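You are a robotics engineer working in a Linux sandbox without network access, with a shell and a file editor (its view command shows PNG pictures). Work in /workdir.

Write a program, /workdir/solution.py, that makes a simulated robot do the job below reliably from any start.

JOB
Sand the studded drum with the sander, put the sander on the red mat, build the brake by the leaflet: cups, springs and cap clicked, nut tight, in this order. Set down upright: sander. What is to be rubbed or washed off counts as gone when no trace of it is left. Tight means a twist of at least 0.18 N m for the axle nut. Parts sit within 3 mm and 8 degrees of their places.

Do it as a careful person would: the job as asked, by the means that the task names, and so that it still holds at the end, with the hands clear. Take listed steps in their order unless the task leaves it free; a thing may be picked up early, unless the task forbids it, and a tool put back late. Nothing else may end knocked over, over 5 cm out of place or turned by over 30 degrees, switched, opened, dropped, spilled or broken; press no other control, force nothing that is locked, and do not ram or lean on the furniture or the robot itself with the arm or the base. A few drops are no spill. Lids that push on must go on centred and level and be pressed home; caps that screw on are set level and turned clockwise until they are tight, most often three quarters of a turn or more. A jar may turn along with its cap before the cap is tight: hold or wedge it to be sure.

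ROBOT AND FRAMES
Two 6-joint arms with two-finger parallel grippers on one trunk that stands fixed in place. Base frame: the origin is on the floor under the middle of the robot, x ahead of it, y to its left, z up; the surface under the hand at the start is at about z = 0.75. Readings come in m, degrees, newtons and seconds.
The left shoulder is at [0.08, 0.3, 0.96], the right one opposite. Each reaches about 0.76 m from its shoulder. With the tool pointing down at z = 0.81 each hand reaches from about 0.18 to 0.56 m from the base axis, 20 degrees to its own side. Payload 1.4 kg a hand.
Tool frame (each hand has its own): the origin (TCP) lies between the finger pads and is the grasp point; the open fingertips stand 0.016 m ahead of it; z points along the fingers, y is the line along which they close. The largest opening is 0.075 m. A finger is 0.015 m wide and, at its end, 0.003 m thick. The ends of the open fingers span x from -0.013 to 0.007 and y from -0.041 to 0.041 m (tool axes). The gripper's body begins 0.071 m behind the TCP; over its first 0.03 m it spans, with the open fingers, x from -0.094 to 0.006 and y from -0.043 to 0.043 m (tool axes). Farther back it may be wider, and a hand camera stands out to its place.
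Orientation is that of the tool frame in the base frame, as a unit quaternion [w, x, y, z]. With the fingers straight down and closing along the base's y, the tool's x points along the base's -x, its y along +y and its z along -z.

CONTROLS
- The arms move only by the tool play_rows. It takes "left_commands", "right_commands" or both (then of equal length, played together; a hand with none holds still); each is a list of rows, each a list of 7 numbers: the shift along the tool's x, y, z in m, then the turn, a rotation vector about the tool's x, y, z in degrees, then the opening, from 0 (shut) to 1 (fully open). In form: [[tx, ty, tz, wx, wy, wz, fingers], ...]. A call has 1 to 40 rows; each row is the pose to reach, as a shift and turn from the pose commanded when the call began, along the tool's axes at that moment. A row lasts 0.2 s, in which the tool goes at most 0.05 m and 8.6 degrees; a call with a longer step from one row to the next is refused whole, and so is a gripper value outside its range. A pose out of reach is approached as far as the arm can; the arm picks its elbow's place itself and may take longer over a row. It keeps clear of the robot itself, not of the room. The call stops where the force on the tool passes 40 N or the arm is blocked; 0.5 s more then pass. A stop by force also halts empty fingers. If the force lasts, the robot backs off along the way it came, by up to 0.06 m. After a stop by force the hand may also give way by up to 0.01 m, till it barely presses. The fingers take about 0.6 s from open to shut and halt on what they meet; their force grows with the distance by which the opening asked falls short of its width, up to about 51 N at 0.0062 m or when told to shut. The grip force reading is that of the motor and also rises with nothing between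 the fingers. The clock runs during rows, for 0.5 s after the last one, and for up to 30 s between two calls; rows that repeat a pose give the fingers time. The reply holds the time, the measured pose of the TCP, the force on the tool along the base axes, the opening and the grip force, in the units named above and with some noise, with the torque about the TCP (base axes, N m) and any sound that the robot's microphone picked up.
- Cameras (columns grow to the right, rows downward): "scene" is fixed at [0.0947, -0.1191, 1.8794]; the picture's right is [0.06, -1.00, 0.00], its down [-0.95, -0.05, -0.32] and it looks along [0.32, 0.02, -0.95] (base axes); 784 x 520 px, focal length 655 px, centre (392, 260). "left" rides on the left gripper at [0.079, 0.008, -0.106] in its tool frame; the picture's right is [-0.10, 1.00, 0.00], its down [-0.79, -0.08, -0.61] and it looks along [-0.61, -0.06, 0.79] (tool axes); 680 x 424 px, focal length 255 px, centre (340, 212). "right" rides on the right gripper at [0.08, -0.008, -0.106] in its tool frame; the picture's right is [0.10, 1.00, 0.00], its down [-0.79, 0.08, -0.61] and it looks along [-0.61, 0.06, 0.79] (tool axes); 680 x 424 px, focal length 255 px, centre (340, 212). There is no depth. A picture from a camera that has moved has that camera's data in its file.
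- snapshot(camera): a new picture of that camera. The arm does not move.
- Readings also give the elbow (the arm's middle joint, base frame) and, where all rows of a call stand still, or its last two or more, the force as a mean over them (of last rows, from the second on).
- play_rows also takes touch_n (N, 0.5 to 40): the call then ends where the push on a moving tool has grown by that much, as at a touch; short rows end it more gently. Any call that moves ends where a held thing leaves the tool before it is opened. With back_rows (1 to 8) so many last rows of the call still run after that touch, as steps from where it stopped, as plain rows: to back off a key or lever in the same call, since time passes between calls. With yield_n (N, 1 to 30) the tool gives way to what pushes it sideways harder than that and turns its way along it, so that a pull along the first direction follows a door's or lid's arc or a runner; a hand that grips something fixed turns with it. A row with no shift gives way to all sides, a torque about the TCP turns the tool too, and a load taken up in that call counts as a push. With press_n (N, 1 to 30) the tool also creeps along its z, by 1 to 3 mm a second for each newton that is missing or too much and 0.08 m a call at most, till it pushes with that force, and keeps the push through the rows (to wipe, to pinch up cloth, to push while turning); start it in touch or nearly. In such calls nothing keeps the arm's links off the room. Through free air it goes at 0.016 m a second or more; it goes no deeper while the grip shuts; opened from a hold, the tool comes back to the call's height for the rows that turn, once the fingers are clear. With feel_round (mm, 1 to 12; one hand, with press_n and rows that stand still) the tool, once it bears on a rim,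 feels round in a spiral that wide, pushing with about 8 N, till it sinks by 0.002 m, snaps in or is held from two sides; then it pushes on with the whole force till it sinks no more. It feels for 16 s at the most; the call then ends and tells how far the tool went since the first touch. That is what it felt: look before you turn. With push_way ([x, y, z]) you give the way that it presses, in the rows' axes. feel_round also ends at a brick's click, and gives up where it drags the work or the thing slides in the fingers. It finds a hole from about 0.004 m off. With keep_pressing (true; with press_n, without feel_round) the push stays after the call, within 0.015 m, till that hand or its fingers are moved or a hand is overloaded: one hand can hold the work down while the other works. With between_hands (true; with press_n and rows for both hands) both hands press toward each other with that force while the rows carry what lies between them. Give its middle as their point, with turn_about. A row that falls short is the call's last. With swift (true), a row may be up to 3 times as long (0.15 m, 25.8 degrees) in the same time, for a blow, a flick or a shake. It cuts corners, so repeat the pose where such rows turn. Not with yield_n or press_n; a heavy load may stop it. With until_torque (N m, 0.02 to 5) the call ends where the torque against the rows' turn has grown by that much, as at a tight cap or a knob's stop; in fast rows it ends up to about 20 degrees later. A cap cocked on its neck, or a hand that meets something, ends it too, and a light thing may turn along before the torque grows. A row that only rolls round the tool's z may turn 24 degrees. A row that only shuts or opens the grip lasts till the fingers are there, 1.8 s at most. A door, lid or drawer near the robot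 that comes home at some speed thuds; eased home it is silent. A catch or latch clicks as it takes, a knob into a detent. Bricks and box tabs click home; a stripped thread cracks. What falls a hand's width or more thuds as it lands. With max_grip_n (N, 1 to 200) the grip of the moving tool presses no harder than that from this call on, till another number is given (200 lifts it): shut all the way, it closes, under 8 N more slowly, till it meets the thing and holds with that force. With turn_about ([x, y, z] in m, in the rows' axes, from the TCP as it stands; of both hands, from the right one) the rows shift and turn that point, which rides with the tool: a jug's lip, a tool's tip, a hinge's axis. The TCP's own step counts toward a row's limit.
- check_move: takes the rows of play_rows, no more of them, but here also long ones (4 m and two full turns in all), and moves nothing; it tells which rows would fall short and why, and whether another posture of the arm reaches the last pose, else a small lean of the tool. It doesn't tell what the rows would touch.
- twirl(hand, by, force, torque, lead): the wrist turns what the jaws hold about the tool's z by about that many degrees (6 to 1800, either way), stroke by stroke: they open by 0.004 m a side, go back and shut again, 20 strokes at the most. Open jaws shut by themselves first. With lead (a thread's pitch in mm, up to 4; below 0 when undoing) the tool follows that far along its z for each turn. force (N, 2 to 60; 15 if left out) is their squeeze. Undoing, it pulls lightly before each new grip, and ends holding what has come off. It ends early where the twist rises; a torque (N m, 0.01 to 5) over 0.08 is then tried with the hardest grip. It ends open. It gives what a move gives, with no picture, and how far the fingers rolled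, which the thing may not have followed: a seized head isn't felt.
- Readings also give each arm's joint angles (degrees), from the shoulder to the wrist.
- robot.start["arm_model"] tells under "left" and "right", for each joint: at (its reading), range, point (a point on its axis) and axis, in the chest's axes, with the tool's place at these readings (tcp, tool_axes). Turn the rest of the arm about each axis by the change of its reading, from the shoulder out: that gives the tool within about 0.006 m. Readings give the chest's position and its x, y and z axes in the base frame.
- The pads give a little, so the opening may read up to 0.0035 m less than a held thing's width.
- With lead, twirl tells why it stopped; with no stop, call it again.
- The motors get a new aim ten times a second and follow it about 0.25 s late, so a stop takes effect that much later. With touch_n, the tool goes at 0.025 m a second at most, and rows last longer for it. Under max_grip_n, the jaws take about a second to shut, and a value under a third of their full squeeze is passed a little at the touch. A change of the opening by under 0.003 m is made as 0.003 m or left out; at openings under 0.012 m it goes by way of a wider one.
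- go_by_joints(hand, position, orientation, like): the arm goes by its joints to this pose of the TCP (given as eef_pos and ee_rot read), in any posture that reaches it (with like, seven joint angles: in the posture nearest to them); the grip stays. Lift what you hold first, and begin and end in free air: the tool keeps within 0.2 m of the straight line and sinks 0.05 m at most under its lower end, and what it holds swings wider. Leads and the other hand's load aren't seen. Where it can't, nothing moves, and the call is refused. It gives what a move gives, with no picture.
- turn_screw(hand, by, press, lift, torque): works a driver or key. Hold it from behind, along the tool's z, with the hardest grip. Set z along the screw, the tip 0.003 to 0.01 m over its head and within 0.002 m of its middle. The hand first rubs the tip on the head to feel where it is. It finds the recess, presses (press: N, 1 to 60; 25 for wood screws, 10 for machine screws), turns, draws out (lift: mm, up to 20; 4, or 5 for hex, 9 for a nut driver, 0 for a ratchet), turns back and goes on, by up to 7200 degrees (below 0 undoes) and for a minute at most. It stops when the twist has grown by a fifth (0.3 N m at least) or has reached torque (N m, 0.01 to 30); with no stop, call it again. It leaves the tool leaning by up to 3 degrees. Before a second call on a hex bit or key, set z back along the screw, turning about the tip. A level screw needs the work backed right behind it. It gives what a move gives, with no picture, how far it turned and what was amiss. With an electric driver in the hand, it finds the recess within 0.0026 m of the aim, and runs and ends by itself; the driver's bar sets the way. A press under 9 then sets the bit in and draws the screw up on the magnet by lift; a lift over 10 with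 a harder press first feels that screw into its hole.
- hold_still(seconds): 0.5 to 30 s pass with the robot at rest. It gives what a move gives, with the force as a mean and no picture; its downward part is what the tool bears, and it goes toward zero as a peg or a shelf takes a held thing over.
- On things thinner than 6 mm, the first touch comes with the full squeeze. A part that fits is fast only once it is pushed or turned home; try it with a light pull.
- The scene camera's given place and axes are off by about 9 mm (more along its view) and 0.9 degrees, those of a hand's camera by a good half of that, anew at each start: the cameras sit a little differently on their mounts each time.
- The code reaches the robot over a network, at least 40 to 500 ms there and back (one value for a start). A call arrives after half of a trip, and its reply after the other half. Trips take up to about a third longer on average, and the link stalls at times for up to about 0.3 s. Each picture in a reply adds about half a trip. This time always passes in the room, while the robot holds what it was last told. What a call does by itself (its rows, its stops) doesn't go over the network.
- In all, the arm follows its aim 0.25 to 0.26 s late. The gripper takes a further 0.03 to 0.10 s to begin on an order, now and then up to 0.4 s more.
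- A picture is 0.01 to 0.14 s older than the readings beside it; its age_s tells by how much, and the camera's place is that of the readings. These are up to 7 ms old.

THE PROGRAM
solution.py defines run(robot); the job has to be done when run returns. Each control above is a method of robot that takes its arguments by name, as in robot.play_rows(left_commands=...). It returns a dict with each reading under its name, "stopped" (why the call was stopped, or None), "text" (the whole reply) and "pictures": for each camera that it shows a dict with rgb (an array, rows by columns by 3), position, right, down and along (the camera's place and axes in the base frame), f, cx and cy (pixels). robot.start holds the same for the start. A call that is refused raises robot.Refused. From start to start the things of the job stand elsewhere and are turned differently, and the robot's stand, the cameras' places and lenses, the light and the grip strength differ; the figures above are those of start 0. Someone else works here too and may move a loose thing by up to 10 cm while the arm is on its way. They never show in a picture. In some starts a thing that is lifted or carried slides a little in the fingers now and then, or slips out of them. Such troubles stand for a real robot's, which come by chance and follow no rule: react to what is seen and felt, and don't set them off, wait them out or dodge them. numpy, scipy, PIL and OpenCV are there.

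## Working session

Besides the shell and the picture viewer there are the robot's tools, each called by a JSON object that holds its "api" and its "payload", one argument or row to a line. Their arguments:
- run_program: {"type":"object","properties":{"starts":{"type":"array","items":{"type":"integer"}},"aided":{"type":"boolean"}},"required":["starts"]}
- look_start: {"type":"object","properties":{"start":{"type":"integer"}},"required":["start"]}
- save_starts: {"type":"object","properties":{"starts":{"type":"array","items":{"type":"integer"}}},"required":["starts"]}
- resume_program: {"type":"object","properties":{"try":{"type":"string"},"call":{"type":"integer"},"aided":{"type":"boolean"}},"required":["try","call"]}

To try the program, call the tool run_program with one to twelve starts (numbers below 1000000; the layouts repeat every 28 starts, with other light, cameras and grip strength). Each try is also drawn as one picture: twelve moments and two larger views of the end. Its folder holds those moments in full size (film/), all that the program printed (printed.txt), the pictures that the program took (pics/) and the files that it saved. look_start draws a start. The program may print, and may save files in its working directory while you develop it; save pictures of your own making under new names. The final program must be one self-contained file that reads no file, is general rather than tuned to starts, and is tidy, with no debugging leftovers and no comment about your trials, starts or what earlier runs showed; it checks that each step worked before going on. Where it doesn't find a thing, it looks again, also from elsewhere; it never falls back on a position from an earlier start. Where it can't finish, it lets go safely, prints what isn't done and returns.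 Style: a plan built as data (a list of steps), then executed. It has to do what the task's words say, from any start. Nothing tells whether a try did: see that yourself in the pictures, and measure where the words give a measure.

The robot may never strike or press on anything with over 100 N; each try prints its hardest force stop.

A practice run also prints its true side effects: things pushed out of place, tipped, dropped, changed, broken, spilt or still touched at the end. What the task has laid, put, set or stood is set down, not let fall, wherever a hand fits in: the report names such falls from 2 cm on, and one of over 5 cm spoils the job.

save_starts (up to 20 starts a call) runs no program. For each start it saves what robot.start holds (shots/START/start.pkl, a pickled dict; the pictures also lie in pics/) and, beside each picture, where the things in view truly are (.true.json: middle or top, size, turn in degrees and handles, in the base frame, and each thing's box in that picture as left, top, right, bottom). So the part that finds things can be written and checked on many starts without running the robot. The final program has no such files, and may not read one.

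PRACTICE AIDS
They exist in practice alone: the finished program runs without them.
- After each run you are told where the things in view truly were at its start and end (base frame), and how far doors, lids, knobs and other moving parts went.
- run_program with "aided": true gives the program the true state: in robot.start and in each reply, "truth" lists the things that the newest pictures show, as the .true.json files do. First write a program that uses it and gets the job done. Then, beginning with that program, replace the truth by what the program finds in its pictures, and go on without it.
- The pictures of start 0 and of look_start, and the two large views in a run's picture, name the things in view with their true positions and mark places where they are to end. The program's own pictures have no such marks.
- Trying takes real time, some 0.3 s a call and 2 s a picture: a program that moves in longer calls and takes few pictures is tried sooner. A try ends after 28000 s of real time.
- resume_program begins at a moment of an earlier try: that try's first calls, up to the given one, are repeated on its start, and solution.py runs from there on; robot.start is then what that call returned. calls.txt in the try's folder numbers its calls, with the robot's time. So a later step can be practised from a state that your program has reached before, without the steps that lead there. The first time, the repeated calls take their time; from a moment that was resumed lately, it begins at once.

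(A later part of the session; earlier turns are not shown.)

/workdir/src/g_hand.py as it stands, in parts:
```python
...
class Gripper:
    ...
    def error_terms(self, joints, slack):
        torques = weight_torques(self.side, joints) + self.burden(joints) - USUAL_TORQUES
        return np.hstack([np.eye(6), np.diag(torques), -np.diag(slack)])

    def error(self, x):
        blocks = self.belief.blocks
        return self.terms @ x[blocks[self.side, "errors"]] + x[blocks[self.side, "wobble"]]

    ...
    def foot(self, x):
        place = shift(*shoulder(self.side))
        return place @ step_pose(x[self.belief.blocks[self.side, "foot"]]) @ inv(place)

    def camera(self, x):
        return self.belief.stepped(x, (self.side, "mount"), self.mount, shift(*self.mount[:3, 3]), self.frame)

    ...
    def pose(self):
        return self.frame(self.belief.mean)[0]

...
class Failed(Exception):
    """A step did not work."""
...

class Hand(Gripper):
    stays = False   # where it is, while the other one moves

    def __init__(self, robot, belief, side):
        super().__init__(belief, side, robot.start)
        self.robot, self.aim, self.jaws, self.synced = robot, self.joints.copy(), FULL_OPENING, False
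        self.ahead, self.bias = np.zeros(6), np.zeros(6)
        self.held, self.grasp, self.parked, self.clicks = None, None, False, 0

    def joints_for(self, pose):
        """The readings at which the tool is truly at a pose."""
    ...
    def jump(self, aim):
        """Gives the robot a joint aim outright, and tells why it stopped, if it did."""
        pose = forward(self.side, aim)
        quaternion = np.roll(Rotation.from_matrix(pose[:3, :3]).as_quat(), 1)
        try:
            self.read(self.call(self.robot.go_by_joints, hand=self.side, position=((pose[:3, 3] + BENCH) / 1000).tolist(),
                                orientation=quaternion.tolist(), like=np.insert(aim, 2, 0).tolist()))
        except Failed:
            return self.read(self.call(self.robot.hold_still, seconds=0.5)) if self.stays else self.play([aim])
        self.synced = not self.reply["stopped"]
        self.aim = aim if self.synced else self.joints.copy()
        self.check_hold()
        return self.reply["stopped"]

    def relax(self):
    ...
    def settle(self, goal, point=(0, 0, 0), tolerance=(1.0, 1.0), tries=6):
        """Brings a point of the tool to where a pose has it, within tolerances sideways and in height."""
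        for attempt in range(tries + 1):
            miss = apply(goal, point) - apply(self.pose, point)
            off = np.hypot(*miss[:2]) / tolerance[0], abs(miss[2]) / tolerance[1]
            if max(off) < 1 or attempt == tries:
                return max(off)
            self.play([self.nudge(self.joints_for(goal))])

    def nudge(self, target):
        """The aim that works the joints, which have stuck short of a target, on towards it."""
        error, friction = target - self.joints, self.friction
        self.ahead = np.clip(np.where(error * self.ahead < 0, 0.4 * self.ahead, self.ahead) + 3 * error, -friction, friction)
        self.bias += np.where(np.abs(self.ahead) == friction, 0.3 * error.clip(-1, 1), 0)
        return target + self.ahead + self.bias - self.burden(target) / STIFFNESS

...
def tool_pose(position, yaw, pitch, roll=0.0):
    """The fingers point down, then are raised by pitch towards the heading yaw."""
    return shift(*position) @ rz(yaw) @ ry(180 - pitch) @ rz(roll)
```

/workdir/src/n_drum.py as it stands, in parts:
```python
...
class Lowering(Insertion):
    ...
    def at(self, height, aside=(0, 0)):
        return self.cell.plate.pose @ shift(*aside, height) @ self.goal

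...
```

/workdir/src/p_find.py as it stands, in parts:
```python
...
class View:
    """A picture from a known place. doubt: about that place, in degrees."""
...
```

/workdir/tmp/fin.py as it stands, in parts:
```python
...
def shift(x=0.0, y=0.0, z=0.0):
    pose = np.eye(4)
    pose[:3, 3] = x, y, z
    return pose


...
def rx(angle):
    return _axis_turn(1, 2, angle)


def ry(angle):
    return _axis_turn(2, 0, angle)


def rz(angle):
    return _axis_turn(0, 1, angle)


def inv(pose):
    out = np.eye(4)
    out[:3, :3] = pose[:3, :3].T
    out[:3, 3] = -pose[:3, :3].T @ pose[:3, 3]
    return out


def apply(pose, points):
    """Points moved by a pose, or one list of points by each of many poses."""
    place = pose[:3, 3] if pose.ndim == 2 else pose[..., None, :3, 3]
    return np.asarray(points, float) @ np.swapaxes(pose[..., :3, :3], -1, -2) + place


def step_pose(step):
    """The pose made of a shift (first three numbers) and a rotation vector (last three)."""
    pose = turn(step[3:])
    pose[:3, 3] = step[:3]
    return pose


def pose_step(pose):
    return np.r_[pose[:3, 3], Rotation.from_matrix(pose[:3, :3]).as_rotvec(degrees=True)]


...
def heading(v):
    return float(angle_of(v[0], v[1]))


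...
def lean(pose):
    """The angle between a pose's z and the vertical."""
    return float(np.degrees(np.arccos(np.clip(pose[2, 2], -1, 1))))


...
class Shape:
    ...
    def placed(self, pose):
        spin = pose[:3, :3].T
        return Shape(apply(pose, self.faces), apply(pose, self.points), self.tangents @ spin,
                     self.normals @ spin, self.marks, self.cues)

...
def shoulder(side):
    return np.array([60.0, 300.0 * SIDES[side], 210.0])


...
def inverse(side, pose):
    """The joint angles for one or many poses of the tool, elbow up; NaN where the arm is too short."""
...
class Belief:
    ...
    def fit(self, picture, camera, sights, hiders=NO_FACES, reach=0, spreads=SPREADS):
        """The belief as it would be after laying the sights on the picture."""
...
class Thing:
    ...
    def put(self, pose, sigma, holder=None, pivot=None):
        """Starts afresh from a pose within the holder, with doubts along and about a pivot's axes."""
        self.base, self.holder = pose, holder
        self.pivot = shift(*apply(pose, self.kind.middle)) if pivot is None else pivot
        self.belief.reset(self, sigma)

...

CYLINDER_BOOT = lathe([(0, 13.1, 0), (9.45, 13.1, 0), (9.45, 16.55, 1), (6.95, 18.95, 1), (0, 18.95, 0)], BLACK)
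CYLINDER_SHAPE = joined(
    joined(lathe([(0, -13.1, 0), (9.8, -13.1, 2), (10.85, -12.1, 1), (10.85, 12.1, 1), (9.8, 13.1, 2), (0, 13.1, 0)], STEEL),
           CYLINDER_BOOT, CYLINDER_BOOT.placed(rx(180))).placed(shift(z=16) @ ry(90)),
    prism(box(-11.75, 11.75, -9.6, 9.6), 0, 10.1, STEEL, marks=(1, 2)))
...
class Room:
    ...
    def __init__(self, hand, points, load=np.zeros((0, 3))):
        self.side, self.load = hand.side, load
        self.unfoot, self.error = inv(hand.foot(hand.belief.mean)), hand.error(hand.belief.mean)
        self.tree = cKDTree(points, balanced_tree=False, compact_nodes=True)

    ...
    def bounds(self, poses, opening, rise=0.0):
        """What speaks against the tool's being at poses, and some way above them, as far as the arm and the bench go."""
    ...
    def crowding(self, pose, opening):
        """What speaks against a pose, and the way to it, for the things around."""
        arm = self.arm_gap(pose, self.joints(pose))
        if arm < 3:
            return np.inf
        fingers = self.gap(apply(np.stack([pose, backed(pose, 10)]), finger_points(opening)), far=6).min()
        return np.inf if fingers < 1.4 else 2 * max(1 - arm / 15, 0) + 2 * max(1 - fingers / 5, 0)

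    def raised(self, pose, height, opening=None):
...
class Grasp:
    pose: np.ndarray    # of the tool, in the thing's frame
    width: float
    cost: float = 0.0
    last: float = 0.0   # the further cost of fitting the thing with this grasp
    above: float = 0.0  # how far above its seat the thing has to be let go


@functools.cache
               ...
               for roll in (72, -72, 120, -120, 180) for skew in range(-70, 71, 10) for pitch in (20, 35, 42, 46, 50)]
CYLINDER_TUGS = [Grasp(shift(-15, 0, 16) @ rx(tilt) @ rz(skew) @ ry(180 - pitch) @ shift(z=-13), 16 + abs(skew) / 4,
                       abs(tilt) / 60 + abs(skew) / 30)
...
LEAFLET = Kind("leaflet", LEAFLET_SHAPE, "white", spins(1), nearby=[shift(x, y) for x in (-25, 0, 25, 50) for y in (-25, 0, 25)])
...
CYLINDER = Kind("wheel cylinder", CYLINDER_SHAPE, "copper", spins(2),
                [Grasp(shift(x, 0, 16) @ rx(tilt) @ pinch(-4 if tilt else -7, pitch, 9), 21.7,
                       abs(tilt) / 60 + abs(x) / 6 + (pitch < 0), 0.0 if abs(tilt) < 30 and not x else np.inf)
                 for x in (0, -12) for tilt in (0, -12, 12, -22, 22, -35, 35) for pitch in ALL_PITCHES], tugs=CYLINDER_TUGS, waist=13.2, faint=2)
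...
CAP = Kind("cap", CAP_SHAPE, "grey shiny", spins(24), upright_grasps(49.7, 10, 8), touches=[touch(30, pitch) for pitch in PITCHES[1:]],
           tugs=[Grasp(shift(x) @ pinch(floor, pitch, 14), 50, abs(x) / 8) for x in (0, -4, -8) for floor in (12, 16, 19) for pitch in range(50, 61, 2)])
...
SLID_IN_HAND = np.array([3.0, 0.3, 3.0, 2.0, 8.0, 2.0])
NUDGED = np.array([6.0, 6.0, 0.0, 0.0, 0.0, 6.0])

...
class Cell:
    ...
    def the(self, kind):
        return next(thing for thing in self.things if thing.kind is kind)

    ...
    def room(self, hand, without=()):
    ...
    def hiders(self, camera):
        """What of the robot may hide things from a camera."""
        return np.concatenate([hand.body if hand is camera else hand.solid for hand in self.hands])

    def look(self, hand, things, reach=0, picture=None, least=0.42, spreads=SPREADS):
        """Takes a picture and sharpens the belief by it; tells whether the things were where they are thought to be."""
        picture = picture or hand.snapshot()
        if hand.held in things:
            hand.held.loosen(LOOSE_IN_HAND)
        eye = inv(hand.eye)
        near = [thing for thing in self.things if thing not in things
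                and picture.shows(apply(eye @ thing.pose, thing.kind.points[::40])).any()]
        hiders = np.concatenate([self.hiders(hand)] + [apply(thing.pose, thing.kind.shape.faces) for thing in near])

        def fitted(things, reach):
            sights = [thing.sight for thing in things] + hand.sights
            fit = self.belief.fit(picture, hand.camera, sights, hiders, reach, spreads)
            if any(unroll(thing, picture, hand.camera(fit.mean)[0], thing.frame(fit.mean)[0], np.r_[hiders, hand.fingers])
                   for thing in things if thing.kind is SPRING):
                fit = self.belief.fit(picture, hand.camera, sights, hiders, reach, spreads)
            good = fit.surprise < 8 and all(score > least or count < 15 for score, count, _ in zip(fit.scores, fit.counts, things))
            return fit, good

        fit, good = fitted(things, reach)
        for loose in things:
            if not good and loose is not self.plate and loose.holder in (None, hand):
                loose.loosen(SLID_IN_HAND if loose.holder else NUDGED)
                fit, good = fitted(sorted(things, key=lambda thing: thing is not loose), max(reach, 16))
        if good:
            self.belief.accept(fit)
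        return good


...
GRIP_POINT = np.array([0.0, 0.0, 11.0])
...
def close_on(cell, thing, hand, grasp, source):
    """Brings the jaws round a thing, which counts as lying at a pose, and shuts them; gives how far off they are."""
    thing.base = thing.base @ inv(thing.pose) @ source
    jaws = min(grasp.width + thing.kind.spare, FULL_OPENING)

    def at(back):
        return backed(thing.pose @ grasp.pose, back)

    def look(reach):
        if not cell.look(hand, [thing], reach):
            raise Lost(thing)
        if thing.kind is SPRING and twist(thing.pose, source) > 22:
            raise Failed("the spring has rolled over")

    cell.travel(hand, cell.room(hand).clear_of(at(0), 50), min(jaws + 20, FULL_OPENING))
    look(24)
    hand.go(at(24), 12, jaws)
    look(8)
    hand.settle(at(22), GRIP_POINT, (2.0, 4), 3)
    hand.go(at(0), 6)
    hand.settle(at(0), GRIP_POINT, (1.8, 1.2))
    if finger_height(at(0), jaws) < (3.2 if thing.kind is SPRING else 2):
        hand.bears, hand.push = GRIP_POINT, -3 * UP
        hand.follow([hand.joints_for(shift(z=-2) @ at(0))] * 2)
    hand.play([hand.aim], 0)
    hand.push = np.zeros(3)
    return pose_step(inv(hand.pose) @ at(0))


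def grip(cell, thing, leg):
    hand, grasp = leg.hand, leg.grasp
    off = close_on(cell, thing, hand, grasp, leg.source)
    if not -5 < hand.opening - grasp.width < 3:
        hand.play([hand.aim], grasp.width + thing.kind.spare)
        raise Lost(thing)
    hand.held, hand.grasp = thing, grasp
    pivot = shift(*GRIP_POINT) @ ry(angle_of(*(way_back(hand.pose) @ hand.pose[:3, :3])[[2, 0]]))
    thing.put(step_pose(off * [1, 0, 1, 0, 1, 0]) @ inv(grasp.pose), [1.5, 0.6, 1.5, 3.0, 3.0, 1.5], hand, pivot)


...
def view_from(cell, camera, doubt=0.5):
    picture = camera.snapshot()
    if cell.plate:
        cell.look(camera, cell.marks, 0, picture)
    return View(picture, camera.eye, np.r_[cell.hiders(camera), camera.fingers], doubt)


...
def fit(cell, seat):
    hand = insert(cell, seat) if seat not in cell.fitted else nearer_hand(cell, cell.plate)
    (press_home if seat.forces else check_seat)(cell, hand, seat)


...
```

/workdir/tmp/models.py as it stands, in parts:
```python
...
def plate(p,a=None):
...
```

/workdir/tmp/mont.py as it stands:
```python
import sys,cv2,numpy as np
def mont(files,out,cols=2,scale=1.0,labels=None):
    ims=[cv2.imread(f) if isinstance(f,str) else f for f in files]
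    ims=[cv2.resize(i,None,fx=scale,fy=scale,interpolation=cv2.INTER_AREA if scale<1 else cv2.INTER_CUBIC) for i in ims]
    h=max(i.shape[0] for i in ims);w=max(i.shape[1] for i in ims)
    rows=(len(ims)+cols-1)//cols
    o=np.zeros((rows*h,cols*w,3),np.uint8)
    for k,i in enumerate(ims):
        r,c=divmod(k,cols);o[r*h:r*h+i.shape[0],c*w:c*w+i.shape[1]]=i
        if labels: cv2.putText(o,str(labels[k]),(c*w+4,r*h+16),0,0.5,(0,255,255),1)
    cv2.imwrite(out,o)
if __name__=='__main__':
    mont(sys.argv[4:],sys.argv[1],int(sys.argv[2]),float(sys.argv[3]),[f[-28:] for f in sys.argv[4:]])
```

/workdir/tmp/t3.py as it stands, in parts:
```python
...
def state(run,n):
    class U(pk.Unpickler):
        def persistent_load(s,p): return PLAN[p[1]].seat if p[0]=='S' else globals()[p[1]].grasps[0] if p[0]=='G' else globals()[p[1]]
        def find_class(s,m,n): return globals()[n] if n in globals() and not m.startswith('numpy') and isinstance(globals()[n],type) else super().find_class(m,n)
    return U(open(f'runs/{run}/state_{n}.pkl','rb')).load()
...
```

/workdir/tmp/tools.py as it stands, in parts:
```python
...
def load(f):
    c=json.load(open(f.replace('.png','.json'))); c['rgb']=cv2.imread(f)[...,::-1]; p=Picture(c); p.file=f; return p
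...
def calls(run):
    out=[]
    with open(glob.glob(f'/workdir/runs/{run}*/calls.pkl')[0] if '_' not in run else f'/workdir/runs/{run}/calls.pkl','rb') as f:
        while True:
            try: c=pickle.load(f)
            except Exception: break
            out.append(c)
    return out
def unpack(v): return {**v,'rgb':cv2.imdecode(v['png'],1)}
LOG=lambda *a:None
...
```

```bash
cd /workdir; cat > tmp/pic.py <<'E'
from tools import *
run=sys.argv[1]; want=[int(x) for x in sys.argv[2].split(',')]; n=0; ims=[]
for name,kw,r in calls(run):
    if name in('view','overlay','start'): continue
    n+=1
    if n in want and name=='snapshot':
        p=r['pictures'][kw['camera']]; im=unpack(p)['rgb'][...,::-1].copy(); print(n,kw,p.get('age_s'),r['clock'],r['left_eef_pos'],r['right_eef_pos']); ims.append(cv2.resize(im,(640,424)))
    if n>max(want): break
mont(ims,'tmp/m1.png',min(2,len(ims)))
E
python tmp/pic.py 067_start35 667,669; grep -n "look s " runs/067_start3[0-9]/log.txt | awk '{print $1,$4,$6,$7}' | tr '\n' ';' | sed 's/runs.067_start//g; s/.log.txt:[0-9]*://g' | cut -c1-1800
```

```text
30[37] plate:0.70/797 s1.7 ;30[43] plate:0.70/797 s0.3 ;30[62] plate:0.69/797 s0.2 ;30[68] plate:0.70/797 s0.2 ;30[922] drum:0.00/0 s0.0 ;30[957] plate:0.70/494 s0.7 ;30[961] plate:0.70/494 s0.6 ;30[995] drum:0.00/0 s0.0 ;30[1023] plate:0.69/494 s0.6 ;30[1051] drum:0.00/0 s0.0 ;30[1084] plate:0.69/494 s0.4 ;30[1125] plate:0.70/494 s0.3 ;30[1168] plate:0.70/494 s0.4 ;30[1172] plate:0.70/494 s0.4 ;30[1206] drum:0.00/0 s0.0 ;30[1240] plate:0.70/494 s0.3 ;30[1244] plate:0.70/494 s0.4 ;30[1277] drum:0.00/0 s0.0 ;30[1311] plate:0.70/494 s0.4 ;30[1315] plate:0.69/494 s0.3 ;30[1350] drum:0.00/0 s0.0 ;30[1379] plate:0.69/494 s0.3 ;30[1383] plate:0.70/494 s0.3 ;30[1404] plate:0.70/494 s0.3 ;30[1439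] drum:0.00/0 s0.0 ;30[1486] plate:0.70/494 s0.3 ;30[1490] plate:0.70/494 s0.4 ;30[1511] plate:0.71/494 s0.3 ;30[1515] plate:0.70/494 s0.2 ;32[45] plate:0.69/798 s2.9 ;32[52] plate:0.69/798 s0.6 ;32[71] plate:0.69/797 s0.3 ;32[75] plate:0.69/797 s0.5 ;32[96] plate:0.69/797 s0.3 ;32[102] plate:0.69/797 s0.4 ;32[296] plate:0.69/797 s0.2 ;32[463] plate:0.66/561 s0.7 ;32[713] drum:0.00/0 s0.0 ;32[776] drum:0.00/0 s0.0 ;32[802] drum:0.00/0 s0.0 ;32[826] drum:0.00/0 s0.0 ;32[850] drum:0.00/0 s0.0 ;32[907] drum:0.00/0 s0.0 ;33[37] plate:0.71/812 s2.5 ;33[44] plate:0.71/812 s0.9 ;33[63] plate:0.71/812 s0.6 ;33[67] plate:0.72/812 s0.5 ;33[73] plate:0.71/812 s0.5 ;33[639] drum:0.35/190 s1.7 BAD;33[708] drum:0.65/108 s2.3 ;33[716] drum:0.63/111 s1.6 ;33[742] drum:0.70/81 s1.8 ;33[751] drum:0.67/80 s1.7 ;33[802] drum:0.69/80 s1.9 ;35[39] plate:0.30/518 s1.4 BAD;35[46] plate:0.30/516 s1.4 BAD;35[65] plate:0.29/518 s1.3 BAD;35[72] plate:0.30/515 s2.3 BAD;35[93] plate:0.29/517 s2.2 BAD;35[99] plate:0.29/519 s2.2 BAD;35[669] plate:0.33/443 s1.7 BAD;35[821] plate:0.37/397 s1.9 BAD;35[828] plate:0.37/399Traceback (most recent call last):
  File "/workdir/tmp/pic.py", line 7, in <module>
    p=r['pictures'][kw['camera']]; im=unpack(p)['rgb'][...,::-1].copy(); print(n,kw,p.get('age_s'),r['clock'],r['left_eef_pos'],r['right_eef_pos']); ims.append(cv2.resize(im,(640,424)))
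                                                                                                   ~^^^^^^^^^
KeyError: 'clock'
```

View /workdir/tmp/m1.png

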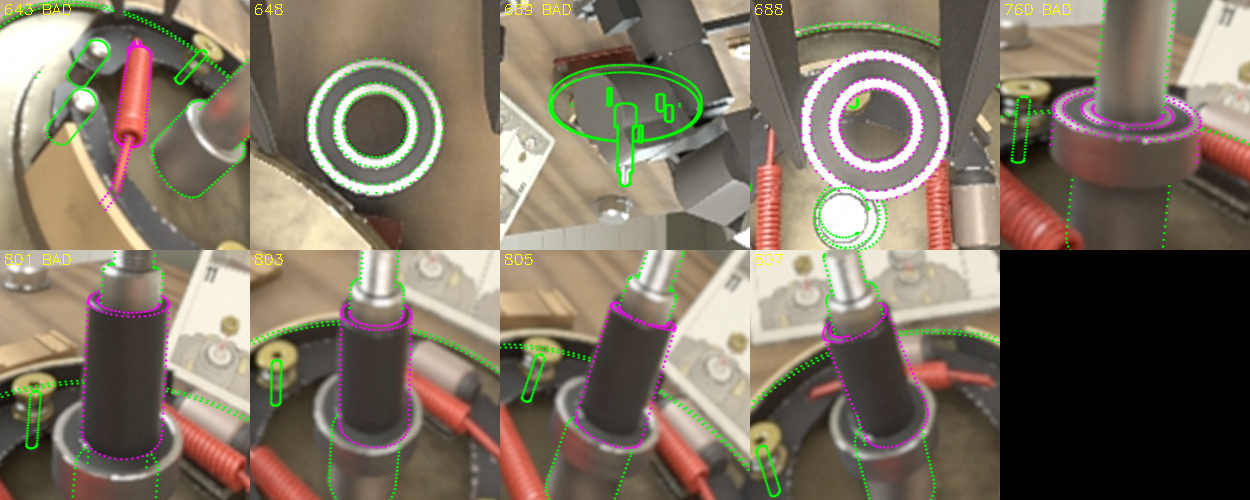

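```bash
cd /workdir; sed -i "s/print(n,kw,p.get('age_s'),r\['clock'\],r\['left_eef_pos'\],r\['right_eef_pos'\])/print(n,kw,p['position'],p['along'])/" tmp/pic.py; python tmp/pic.py 067_start35 39,669; python - <<'E'
import json,glob
for s in range(40):
    f=glob.glob(f'/workdir/shots/{s}/pics/*scene.json')
    if f: c=json.load(open(f[0])); print(s,[round(x,2) for x in c['position']],round(c['f']),end='; ')
E
```

```text
39 {'camera': 'scene'} [-0.06 -1.45  1.66] [ 0.31  0.84 -0.44]
669 {'camera': 'scene'} [-0.06 -1.45  1.66] [ 0.31  0.84 -0.44]
0 [0.09, -0.12, 1.88] 655; 1 [0.34, -0.5, 1.71] 598; 2 [-0.45, 0.83, 2.29] 714; 3 [-0.14, -0.28, 1.65] 598; 4 [0.04, 1.09, 1.72] 690; 5 [0.24, 0.08, 1.94] 657; 6 [-0.28, 1.74, 2.23] 714; 7 [0.14, -0.43, 1.77] 677; 8 [-0.18, -0.71, 1.86] 714; 9 [-0.24, 0.84, 2.33] 714; 10 [0.02, -0.69, 1.95] 714; 11 [0.21, -0.11, 1.92] 545; 12 [-0.08, -0.26, 1.69] 525; 13 [0.19, -0.14, 1.88] 466; 14 [0.29, -0.53, 1.69] 605; 15 [-0.05, -0.69, 1.88] 714; 16 [0.04, -0.3, 1.72] 526; 17 [0.13, -0.14, 1.94] 642; 18 [-0.0, -0.39, 1.65] 554; 19 [0.1, -0.34, 1.73] 568; 20 [0.08, -0.08, 1.87] 695; 21 [-0.07, 0.79, 1.94] 603; 22 [0.83, -0.45, 1.51] 620; 23 [-0.09, -0.31, 1.68] 566; 24 [0.14, -0.39, 1.72] 538; 25 [-0.12, -0.35, 1.58] 610; 26 [0.26, -0.6, 1.65] 570; 27 [0.16, -0.37, 1.76] 676; 28 [0.21, -0.06, 1.92] 689; 29 [0.12, -0.36, 1.74] 681; 30 [-0.16, -0.42, 1.58] 558; 31 [-0.17, -0.33, 1.58] 626; 32 [0.25, 1.06, 1.83] 655; 33 [-0.07, -0.6, 2.05] 714; 34 [-0.1, -0.42, 1.55] 589; 35 [-0.06, -1.45, 1.66] 714; 36 [-0.33, -0.89, 2.2] 714; 37 [0.13, -0.34, 2.2] 675; 38 [-0.17, -0.63, 1.89] 714; 39 [-0.04, -0.43, 1.72] 544; 
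```

View /workdir/tmp/m1.png

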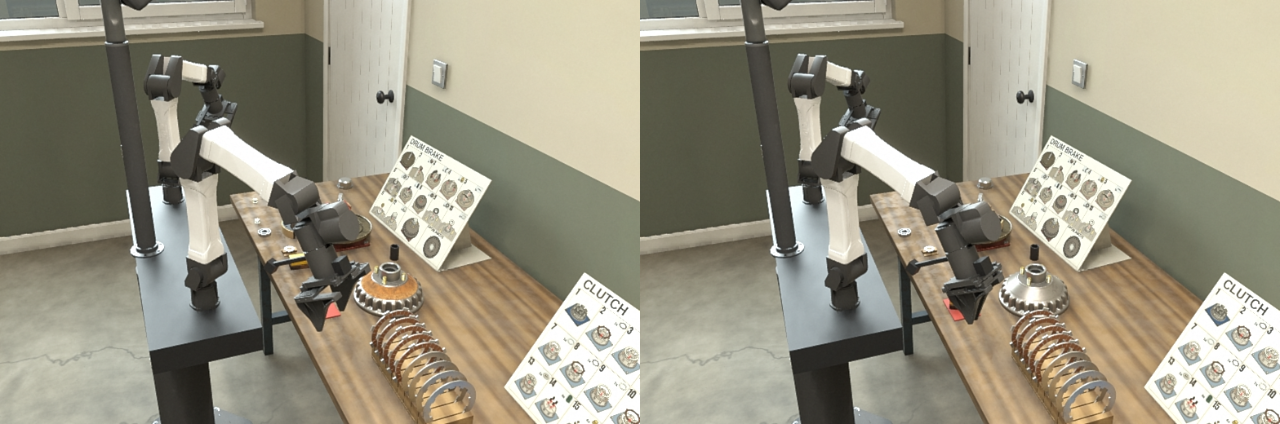

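```bash
cd /workdir; tmp/e <<'E'
# bias wind-up
sub('g_hand','''        for attempt in range(tries + 1):
            miss = apply(goal, point) - apply(self.pose, point)
            off = np.hypot(*miss[:2]) / tolerance[0], abs(miss[2]) / tolerance[1]
            if max(off) < 1 or attempt == tries:
                return max(off)
''','''        bias = self.bias
        for attempt in range(tries + 1):
            miss = apply(goal, point) - apply(self.pose, point)
            off = max(np.hypot(*miss[:2]) / tolerance[0], abs(miss[2]) / tolerance[1])
            if off < 1 or attempt == tries:
                self.bias = self.bias if off < 2.5 else bias   # else it was not friction that held it up
                return off
''')
sub('g_hand','''        self.bias += np.where(np.abs(self.ahead) == friction, 0.3 * error.clip(-1, 1), 0)''',
'''        self.bias = np.clip(self.bias + np.where(np.abs(self.ahead) == friction, 0.3 * error.clip(-1, 1), 0), -1.2, 1.2)''')
sub('g_hand','''        self.held, self.grasp, self.parked, self.clicks = None, None, False, 0
''','''        self.held, self.grasp, self.parked, self.clicks = None, None, False, 0
        self.shunned = []   # poses at which something has not worked
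''')
sub('g_hand','''class Hand(Gripper):
    stays = False ''','''class Hand(Gripper):
    shunned = []; LOG
    stays = False ''') if 0 else None
sub('h_room','''        self.side, self.load = hand.side, load
''','''        self.side, self.load, self.shunned = hand.side, load, hand.shunned
''')
sub('h_room','''        return np.inf if fingers < 1.4 else 2 * max(1 - arm / 15, 0) + 2 * max(1 - fingers / 5, 0)
''','''        likeness = sum(np.exp(-np.square(pose_step(inv(other) @ pose) / [30, 30, 30, 15, 15, 15]).sum()) for other in self.shunned)
        return np.inf if fingers < 1.4 else 2 * max(1 - arm / 15, 0) + 2 * max(1 - fingers / 5, 0) + 2 * likeness
''')
sub('l_moves','''    hand.settle(at(0), GRIP_POINT, (1.8, 1.2))
    if finger''','''    if hand.settle(at(0), GRIP_POINT, (1.8, 1.2)) > 5:
        hand.shunned.append(at(0))
        raise Failed(f"something is in the way at the {thing.kind.name}")
    if finger''')
sub('l_moves','''        except Failed:
            self.withdraw()
            raise

    def withdraw(self):
''','''        except Failed:
            self.withdraw()
            raise

    def withdraw(self):
        self.hand.shunned.append(self.at(self.depth))
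''')
# cylinder rolls in a slanted grip
sub('i_kinds','''    above: float = 0.0  # how far above its seat the thing has to be let go
''','''    above: float = 0.0  # how far above its seat the thing has to be let go
    roll: float = 0.0   # how far the jaws roll the thing about its x as they shut
''')
sub('i_kinds','''0.0 if abs(tilt) < 30 and not x else np.inf)''','''(abs(tilt) > 15) / 2 if abs(tilt) < 30 and not x else np.inf,
                       roll=tilt * abs(tilt) / 62)''')
sub('l_moves','''    thing.put(step_pose(off * [1, 0, 1, 0, 1, 0]) @ inv(grasp.pose), [1.5''','''    rolled = shift(z=BARREL_HEIGHT) @ rx(grasp.roll) @ shift(z=-BARREL_HEIGHT)
    thing.put(step_pose(off * [1, 0, 1, 0, 1, 0]) @ inv(grasp.pose) @ rolled, [1.5''')
sub('f_parts','''CYLINDER_BOOT = lathe''','''BARREL_HEIGHT = 16.0
CYLINDER_BOOT = lathe''')
sub('f_parts','''.placed(shift(z=16) @ ry(90)),''','''.placed(shift(z=BARREL_HEIGHT) @ ry(90)),''')
sub('i_kinds','shift(x, 0, 16) @ rx(tilt)','shift(x, 0, BARREL_HEIGHT) @ rx(tilt)')
sub('i_kinds','shift(-15, 0, 16) @ rx(tilt)','shift(-15, 0, BARREL_HEIGHT) @ rx(tilt)')
# what a hand holds hides things from its camera
sub('q_survey','''    return View(picture, camera.eye, np.r_[cell.hiders(camera), camera.fingers], doubt)''',
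'''    held = [apply(hand.held.pose, hand.held.kind.shape.faces) for hand in cell.hands if hand.held]
    return View(picture, camera.eye, np.concatenate([cell.hiders(camera), camera.fingers, *held]), doubt)''')
sub('j_cell','''            good = fit.surprise < 8 and all(score > least or count < 15 for score, count, _ in zip(fit.scores, fit.counts, things))
''','''            good = fit.surprise < limit and all(score > least - (thing is self.plate) * len(self.fitted) / 100 or count < 15
                                                for score, count, thing in zip(fit.scores, fit.counts, things))
''')
sub('j_cell','''        def fitted(things, reach):''','''        def fitted(things, reach, limit=8):''')
sub('j_cell','''        fit, good = fitted(things, reach)
        for loose''','''        fit, good = fitted(things, reach, 8 if all(thing.holder or thing is self.plate for thing in things) else 5)
        for loose''')
sub('j_cell','NUDGED = np.array([6.0, 6.0, 0.0, 0.0, 0.0, 6.0])','NUDGED = np.array([8.0, 8.0, 0.0, 0.0, 0.0, 6.0])')
E
grep "FAILED\|END" runs/067_start38/log.txt | cut -c1-150 | head -8;  grep "saved" runs/067_start38/log.txt | tail -2; tmp/lg 067_38 1130 1400 "route|tug|again|choose|perch" | head -8
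cat > tmp/t8.py <<'E'
from t3 import *
import tools
n=max(int(f.split('_')[-1][:-4]) for f in glob.glob('runs/067_start38/state_*.pkl')); cell=state('067_start38',n)
for h in cell.hands: h.shunned=[]
cap=cell.the(CAP); h=cell.hands[0]; print(cap.pose[:3,3],cell.plate.pose[:3,3],cell.the(LEAFLET).pose[:3,3],heading(cell.the(LEAFLET).pose[:3,0]),h.foot(cell.belief.mean)[:3,3],h.error(cell.belief.mean))
R=cell.room(h,[cap])
for g in CAP.tugs[::2]:
    P=cap.pose@CAP.turns@g.pose; b=R.bounds(P,np.full(len(P),62.)); q=inverse('left',R.unfoot@P); k=np.nanargmax(np.nan_to_num(q[:,2],nan=-1))
    print(f'{g.cost:.1f} {lean(g.pose):.0f} z{g.pose[2,3]:.0f}',b.min().round(1),q[k].round(),R.crowding(P[b.argmin()],62) if b.min()<np.inf else '')
E
python tmp/t8.py
```

```text
[149] FAILED set the wheel cylinder in its pocket the wheel cylinder is not where it should be fit:2895 insert:2858 fetch:1720 take:1668 grip:1641 clo
[170] FAILED set the wheel cylinder in its pocket the wheel cylinder was out of reach and has been drawn nearer fit:2895 insert:2858 fetch:1718 tug:16
[365] FAILED set the wheel cylinder in its pocket the wheel cylinder does not go in fit:2895 insert:2860 run:1880 enter:1849
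[1333] FAILED click the cap on the cap is out of reach fit:2895 insert:2858 fetch:1718 tug:1652 best_hold:1513
[1341] FAILED click the cap on the cap is out of reach fit:2895 insert:2858 fetch:1718 tug:1652 best_hold:1513
[1347] FAILED click the cap on the cap is out of reach fit:2895 insert:2858 fetch:1718 tug:1652 best_hold:1513
[1353] FAILED click the cap on the cap is out of reach fit:2895 insert:2858 fetch:1718 tug:1652 best_hold:1513
[1359] FAILED click the cap on the cap is out of reach fit:2895 insert:2858 fetch:1718 tug:1652 best_hold:1513
[1123] saved before 16 1123
[1333] saved before 17 1333
[1333] choose inf left 130.0
[1333] FAILED click the cap on the cap is out of reach fit:2895 insert:2858 fetch:1718 tug:1652 best_hold:1513
[1341] again 0 cap False 1.76 [784.7 285.2 15 ]
[1341] choose inf left 130.0
[1341] FAILED click the cap on the cap is out of reach fit:2895 insert:2858 fetch:1718 tug:1652 best_hold:1513
[1347] again 0 cap False 1.71 [784.1 285.2 15 ]
[1347] choose inf left 130.0
[1347] FAILED click the cap on the cap is out of reach fit:2895 insert:2858 fetch:1718 tug:1652 best_hold:1513
[787.36 284.64  -0.25] [508.98  66.06   0.08] [800.24 -78.37  -0.11] 3.4409950816226247 [-6.5   8.16  2.91] [ 1.7   0.75 -1.48 -3.9   1.4   2.6 ]
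0.0 130 z26 inf [ 2. nan nan nan 89. -1.] 
0.0 126 z26 inf [ 2. nan nan nan 89. -1.] 
0.0 122 z25 inf [ 2. nan nan nan 89. -1.] 
0.0 130 z30 inf [ 2. nan nan nan 89. -1.] 
0.0 126 z30 inf [ 2. nan nan nan 89. -1.] 
0.0 122 z29 inf [ 2. nan nan nan 89. -1.] 
0.0 130 z33 inf [ 2. nan nan nan 89. -1.] 
0.0 126 z33 inf [ 2. nan nan nan 89. -1.] 
0.0 122 z32 inf [ 2. nan nan nan 89. -1.] 
0.5 130 z26 inf [ 2. nan nan nan 89. -1.] 
0.5 126 z26 inf [ 2. nan nan nan 89. -1.] 
0.5 122 z25 inf [ 2. nan nan nan 89. -1.] 
0.5 130 z30 inf [ 2. nan nan nan 89. -1.] 
0.5 126 z30 inf [ 2. nan nan nan 89. -1.] 
0.5 122 z29 inf [ 2. nan nan nan 89. -1.] 
0.5 130 z33 inf [ 2. nan nan nan 89. -1.] 
0.5 126 z33 inf [ 2. nan nan nan 89. -1.] 
0.5 122 z32 inf [ 2. nan nan nan 89. -1.] 
1.0 130 z26 inf [ 2. nan nan nan 89. -1.] 
1.0 126 z26 inf [ 2. nan nan nan 89. -1.] 
1.0 122 z25 inf [ 2. 88. 24. 11. 89. -1.] 
1.0 130 z30 inf [ 2. nan nan nan 89. -1.] 
1.0 126 z30 inf [ 2. nan nan nan 89. -1.] 
1.0 122 z29 inf [ 2. 87. 24. 11. 89. -1.] 
1.0 130 z33 inf [ 2. nan nan nan 89. -1.] 
1.0 126 z33 inf [ 2. nan nan nan 89. -1.] 
1.0 122 z32 inf [ 2. 87. 24. 11. 89. -1.] 
```

```bash
cd /workdir; grep -h CHECK runs/067*/log.txt | cut -c1-110; cat > tmp/t7.py <<'E'
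from t3 import *
for run in ('067_start38','067_start32','067_start40'):
    for f in sorted(glob.glob(f'runs/{run}/state_*.pkl'),key=lambda f:int(f.split('_')[-1][:-4]))[::2]:
        c=state(run,f.split('_')[-1][:-4]); B=c.belief; x=B.mean; sd=np.sqrt(np.diag(B.cov))
        print(run[-2:],c.step,c.plate.pose[:2,3].round(),sd[B.blocks[c.plate]][:2].round(1),'cap',c.the(CAP).pose[:2,3].round(),*[f"{s[0]} foot{x[B.blocks[s,'foot']][:3].round()} mount{x[B.blocks[s,'mount']][:3].round()} z{x[B.blocks[s,'errors']][:6].round(1)}" for s in('left',)],'bend',x[B.blocks['left','errors']][7:11].round(2))
E
python tmp/t7.py | sed -E 's/  */ /g; s/\[ /[/g; s/\. / /g'
```

```text
[68] CHECK [-3.2 -5.  -0.8] 9 10 9 4 5 8 3 5 7 5 6 4 7 2 2 2
[102] CHECK [-11.4 -10.8  -0.7] drum!24/0 red mat!19/1 sander!17/1 right shoe!14/0 left shoe!15/1 cap!15/5 9 b
[73] CHECK [ 4.8 -2.1 -0.2] 4 6 5 4 4 4 4 5 6 4 6 7 4 6 6 6
[99] CHECK [-2.2 -1.8 -0.2] 4 5 5 2 3 2 3 9 4 2 3 4 3 1 3 2
[69] CHECK [16.4 -6.  -0.9] drum!14/1 red mat!13/1 sander!12/0 left shoe!21/1 right shoe!16/0 cap!20/2 bearing
[69] CHECK [-9.5  5.8  0.8] 7 4 7 left shoe!17/0 right shoe!16/1 cap!17/3 12 bearing!15/7 8 11 11 11 9 cup!14/
[69] CHECK [2.6 3.3 0.2] 4 4 4 3 4 4 3 4 4 2 5 5 2 5 3 5
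[69] CHECK [ 0.1 -4.9 -0.5] 7 6 4 4 3 5 3 6 4 3 7 6 5 3 6 5
38 1 [511 64.] [2.7 3.3] cap [787 285.] l foot[-1 6 1.] mount[12 -2 -9.] z[1.6 -0.1 -0.6 -4.1 1.4 2.4] bend [0.07 0.02 0.49 0.72]
38 3 [511 65.] [2 1.9] cap [787 285.] l foot[-2 6 1.] mount[12 -2 -9.] z[1.6 -0.1 -0.6 -4.1 1.4 2.4] bend [0.07 0.02 0.49 0.72]
38 5 [509 66.] [0.9 0.9] cap [787 285.] l foot[-6 8 3.] mount[12 -2 -9.] z[1.6 0.5 -1.2 -4.1 1.4 2.5] bend [0.01 0.02 0.41 0.73]
38 7 [509 66.] [0.8 0.9] cap [787 285.] l foot[-6 8 3.] mount[12 -2 -9.] z[1.6 0.7 -1.2 -4.1 1.4 2.5] bend [0.01 0.04 0.39 0.71]
38 9 [509 66.] [0.7 0.8] cap [787 285.] l foot[-7 8 2.] mount[12 -2 -9.] z[1.6 0.7 -1.4 -3.9 1.5 2.5] bend [0.02 0.05 0.31 0.6 ]
38 11 [509 66.] [0.7 0.8] cap [787 285.] l foot[-7 8 2.] mount[12 -2 -9.] z[1.6 0.7 -1.5 -3.9 1.4 2.4] bend [0.02 0.04 0.26 0.59]
38 13 [509 66.] [0.6 0.7] cap [787 285.] l foot[-7 9 2.] mount[12 -2 -9.] z[1.6 0.7 -1.5 -3.8 1.4 2.4] bend [0.03 0.01 0.26 0.7 ]
38 15 [509 66.] [0.6 0.7] cap [787 285.] l foot[-7 9 2.] mount[12 -2 -9.] z[1.6 0.7 -1.5 -3.9 1.4 2.4] bend [0.02 0.01 0.25 0.72]
38 17 [509 66.] [0.6 0.7] cap [787 285.] l foot[-6 9 2.] mount[12 -2 -10.] z[1.6 0.8 -1.5 -3.9 1.4 2.4] bend [0.02 0.01 0.25 0.73]
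32 1 [584 109.] [2.6 3.1] cap [759 363.] l foot[-1 1 1.] mount[-5 -2 -2.] z[0.5 0.7 0.5 2 -1.2 3.2] bend [0.03 0.01 0.51 0.73]
32 3 [583 109.] [1.7 1.8] cap [759 363.] l foot[-1 2 1.] mount[-5 -2 -2.] z[0.6 0.7 0.5 2 -1.2 3.2] bend [0.03 0.01 0.51 0.73]
32 5 [583 109.] [1.2 1.3] cap [759 363.] l foot[-2 2 2.] mount[-5 -2 -3.] z[0.5 0.8 0.4 2 -1.3 3.1] bend [0.03 0.01 0.44 0.71]
32 7 [583 109.] [1.2 1.2] cap [759 363.] l foot[-2 2 1.] mount[-5 -2 -3.] z[0.5 0.8 0.3 2.1 -1.4 3 ] bend [0.04 0.01 0.37 0.72]
32 9 [583 109.] [1 1.1] cap [759 363.] l foot[-2 2 1.] mount[-5 -2 -3.] z[0.5 0.9 0.4 2.1 -1.3 3 ] bend [0.03 0.02 0.35 0.76]
32 11 [583 109.] [0.9 1 ] cap [759 363.] l foot[-2 2 1.] mount[-5 -2 -3.] z[0.6 0.8 0.5 2 -1.4 3 ] bend [0.03 0.03 0.33 0.77]
32 13 [583 111.] [0.8 0.8] cap [759 363.] l foot[-2 2 1.] mount[-5 -2 -3.] z[0.4 0.8 0.5 2.1 -1.3 3 ] bend [0.03 0.01 0.3 0.76]
32 15 [583 111.] [0.8 0.8] cap [759 363.] l foot[-1 2 1.] mount[-5 -2 -3.] z[0.4 0.8 0.5 2 -1.3 3 ] bend [0.03 0.02 0.3 0.8 ]
32 17 [583 111.] [0.7 0.8] cap [759 363.] l foot[-1 2 1.] mount[-5 -2 -3.] z[0.4 0.8 0.5 2 -1.3 3 ] bend [0.03 0.02 0.29 0.81]
40 1 [486 76.] [2.7 3.3] cap [573 389.] l foot[5 2 -2.] mount[5 6 4.] z[-0.9 0.7 0.3 4.3 -0.6 0.8] bend [0.06 0.01 0.46 0.72]
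40 3 [486 76.] [2 1.9] cap [573 389.] l foot[5 1 -1.] mount[5 6 4.] z[-0.9 0.7 0.3 4.3 -0.6 0.8] bend [0.06 0.01 0.46 0.71]
40 5 [486 75.] [1.2 1.3] cap [573 389.] l foot[5 2 -2.] mount[5 6 4.] z[-0.9 0.9 0.3 4.2 -0.6 0.7] bend [0.04 0.01 0.49 0.77]
40 7 [486 75.] [1 1.] cap [573 389.] l foot[6 2 -2.] mount[5 6 4.] z[-0.8 0.8 0.4 4.2 -0.6 0.7] bend [0.04 0.02 0.48 0.77]
40 9 [486 74.] [0.9 0.9] cap [573 389.] l foot[5 1 -2.] mount[5 6 4.] z[-0.8 0.8 0.1 4.4 -0.6 0.7] bend [0.04 0.03 0.43 0.76]
40 11 [485 74.] [0.8 0.8] cap [573 389.] l foot[5 1 -2.] mount[5 6 4.] z[-0.8 0.9 0.1 4.4 -0.6 0.7] bend [0.04 0.02 0.44 0.77]
```

```bash
cd /workdir; cat > tmp/t7.py <<'E'
from t3 import *
for run in sorted(os.listdir('runs')):
    if run[:3] not in('060','061','067'): continue
    F=sorted(glob.glob(f'runs/{run}/state_*.pkl'),key=lambda f:int(f.split('_')[-1][:-4]))
    if len(F)<8: continue
    try: c=state(run,F[min(len(F)-1,11)].split('_')[-1][:-4])
    except Exception as e: print(run,e); continue
    B=c.belief; x=B.mean; P=c.plate.pose[:3,3]
    s=int(run.split('start')[1]); tr=json.load(open(glob.glob(f'shots/{s%28}/pics/*scene.true.json')[0]))
    true=np.array([np.round((P[0]+5)/50)*50-5,np.round((P[1]-20)/50)*50+20,0]); sh=P-true; o=[]
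    for h in c.hands:
        T=tool_pose(P+[0,0,80],heading(P-shoulder(h.side)),35); q=inverse(h.side,T)
        h.joints=q; h.weight=0; h.push=np.zeros(3); h.terms=h.error_terms(q,np.zeros(6)); e=h.pose[:3,3]-T[:3,3]
        R=rz(-heading(P-shoulder(h.side)))[:3,:3]
        o.append(f"{h.side[0]} bel{(R@e).round()} true{(R@(e-sh)).round()} w{x[B.blocks[h.side,'errors']][3]:.1f} m{x[B.blocks[h.side,'mount']][:3].round()}")
    print(run[-2:],sh[:2].round(),*o)
E
python tmp/t7.py | sed -E 's/  */ /g; s/\[ /[/g; s/\. / /g'
```

```text
t1 [-3 -0.] l bel[-5 -1 -1.] true[-2 -0 -1.] w-0.0 m[-1 -2 4.] r bel[-5 -3 -5.] true[-3 -5 -5.] w1.5 m[-2 -2 2.]
21 [-5 -3.] l bel[-6 -2 -2.] true[-2 3 -3.] w1.6 m[7 2 -6.] r bel[nan nan nan] true[nan nan nan] w1.9 m[3 -4 -6.]
23 [-7 0.] l bel[-6 0 -2.] true[0 3 -2.] w1.6 m[1 4 0.] r bel[-10 -4 -9.] true[-6 -9 -9.] w3.1 m[5 -3 9.]
24 [-1 1.] l bel[-2 -2 -0.] true[-0 -3 0.] w-0.2 m[-6 -1 8.] r bel[-3 0 -6.] true[-2 -1 -6.] w1.7 m[-5 4 -3.]
25 [-9 2.] l bel[-12 5 -8.] true[-2 5 -8.] w3.3 m[8 -5 -3.] r bel[nan nan nan] true[nan nan nan] w3.4 m[1 1 -4.]
27 [-2 1.] l bel[-5 4 -4.] true[-3 3 -4.] w1.0 m[1 -5 -2.] r bel[nan nan nan] true[nan nan nan] w0.0 m[2 -3 -0.]
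t6 [-5 -1.] l bel[-7 -1 -1.] true[-2 2 -2.] w0.5 m[-2 4 -0.] r bel[-11 -6 -11.] true[-6 -9 -11.] w3.0 m[-5 2 -1.]
30 [-5 -4.] l bel[-5 -5 -1.] true[-3 1 -1.] w0.3 m[-4 -2 6.] r bel[-16 -9 -12.] true[-10 -10 -12.] w3.1 m[-3 3 -4.]
32 [-12 -11.] l bel[-14 -9 -6.] true[-6 5 -6.] w2.0 m[-5 -2 -3.] r bel[nan nan nan] true[nan nan nan] w5.3 m[-1 -0 6.]
33 [4 -2.] l bel[1 -0 0.] true[-4 -1 1.] w-1.0 m[12 1 -10.] r bel[1 -3 2.] true[-1 1 2.] w-1.3 m[-3 3 -0.]
35 [-4 -0.] l bel[-4 -1 0.] true[-0 1 -0.] w0.2 m[5 -2 -4.] r bel[-5 -5 -5.] true[-1 -7 -5.] w1.4 m[4 2 -3.]
38 [14 -4.] l bel[12 -8 12.] true[-3 -11 12.] w-3.9 m[12 -2 -9.] r bel[5 -9 4.] true[-3 3 4.] w-2.1 m[10 1 1.]
40 [-10 4.] l bel[-16 10 -12.] true[-5 10 -12.] w4.4 m[5 6 4.] r bel[-7 4 -4.] true[-3 -6 -4.] w0.1 m[4 0 -8.]
43 [-0 -6.] l bel[0 -6 1.] true[-2 0 1.] w-0.3 m[-2 1 5.] r bel[-9 -10 -7.] true[-5 -6 -7.] w2.2 m[1 1 -5.]
```

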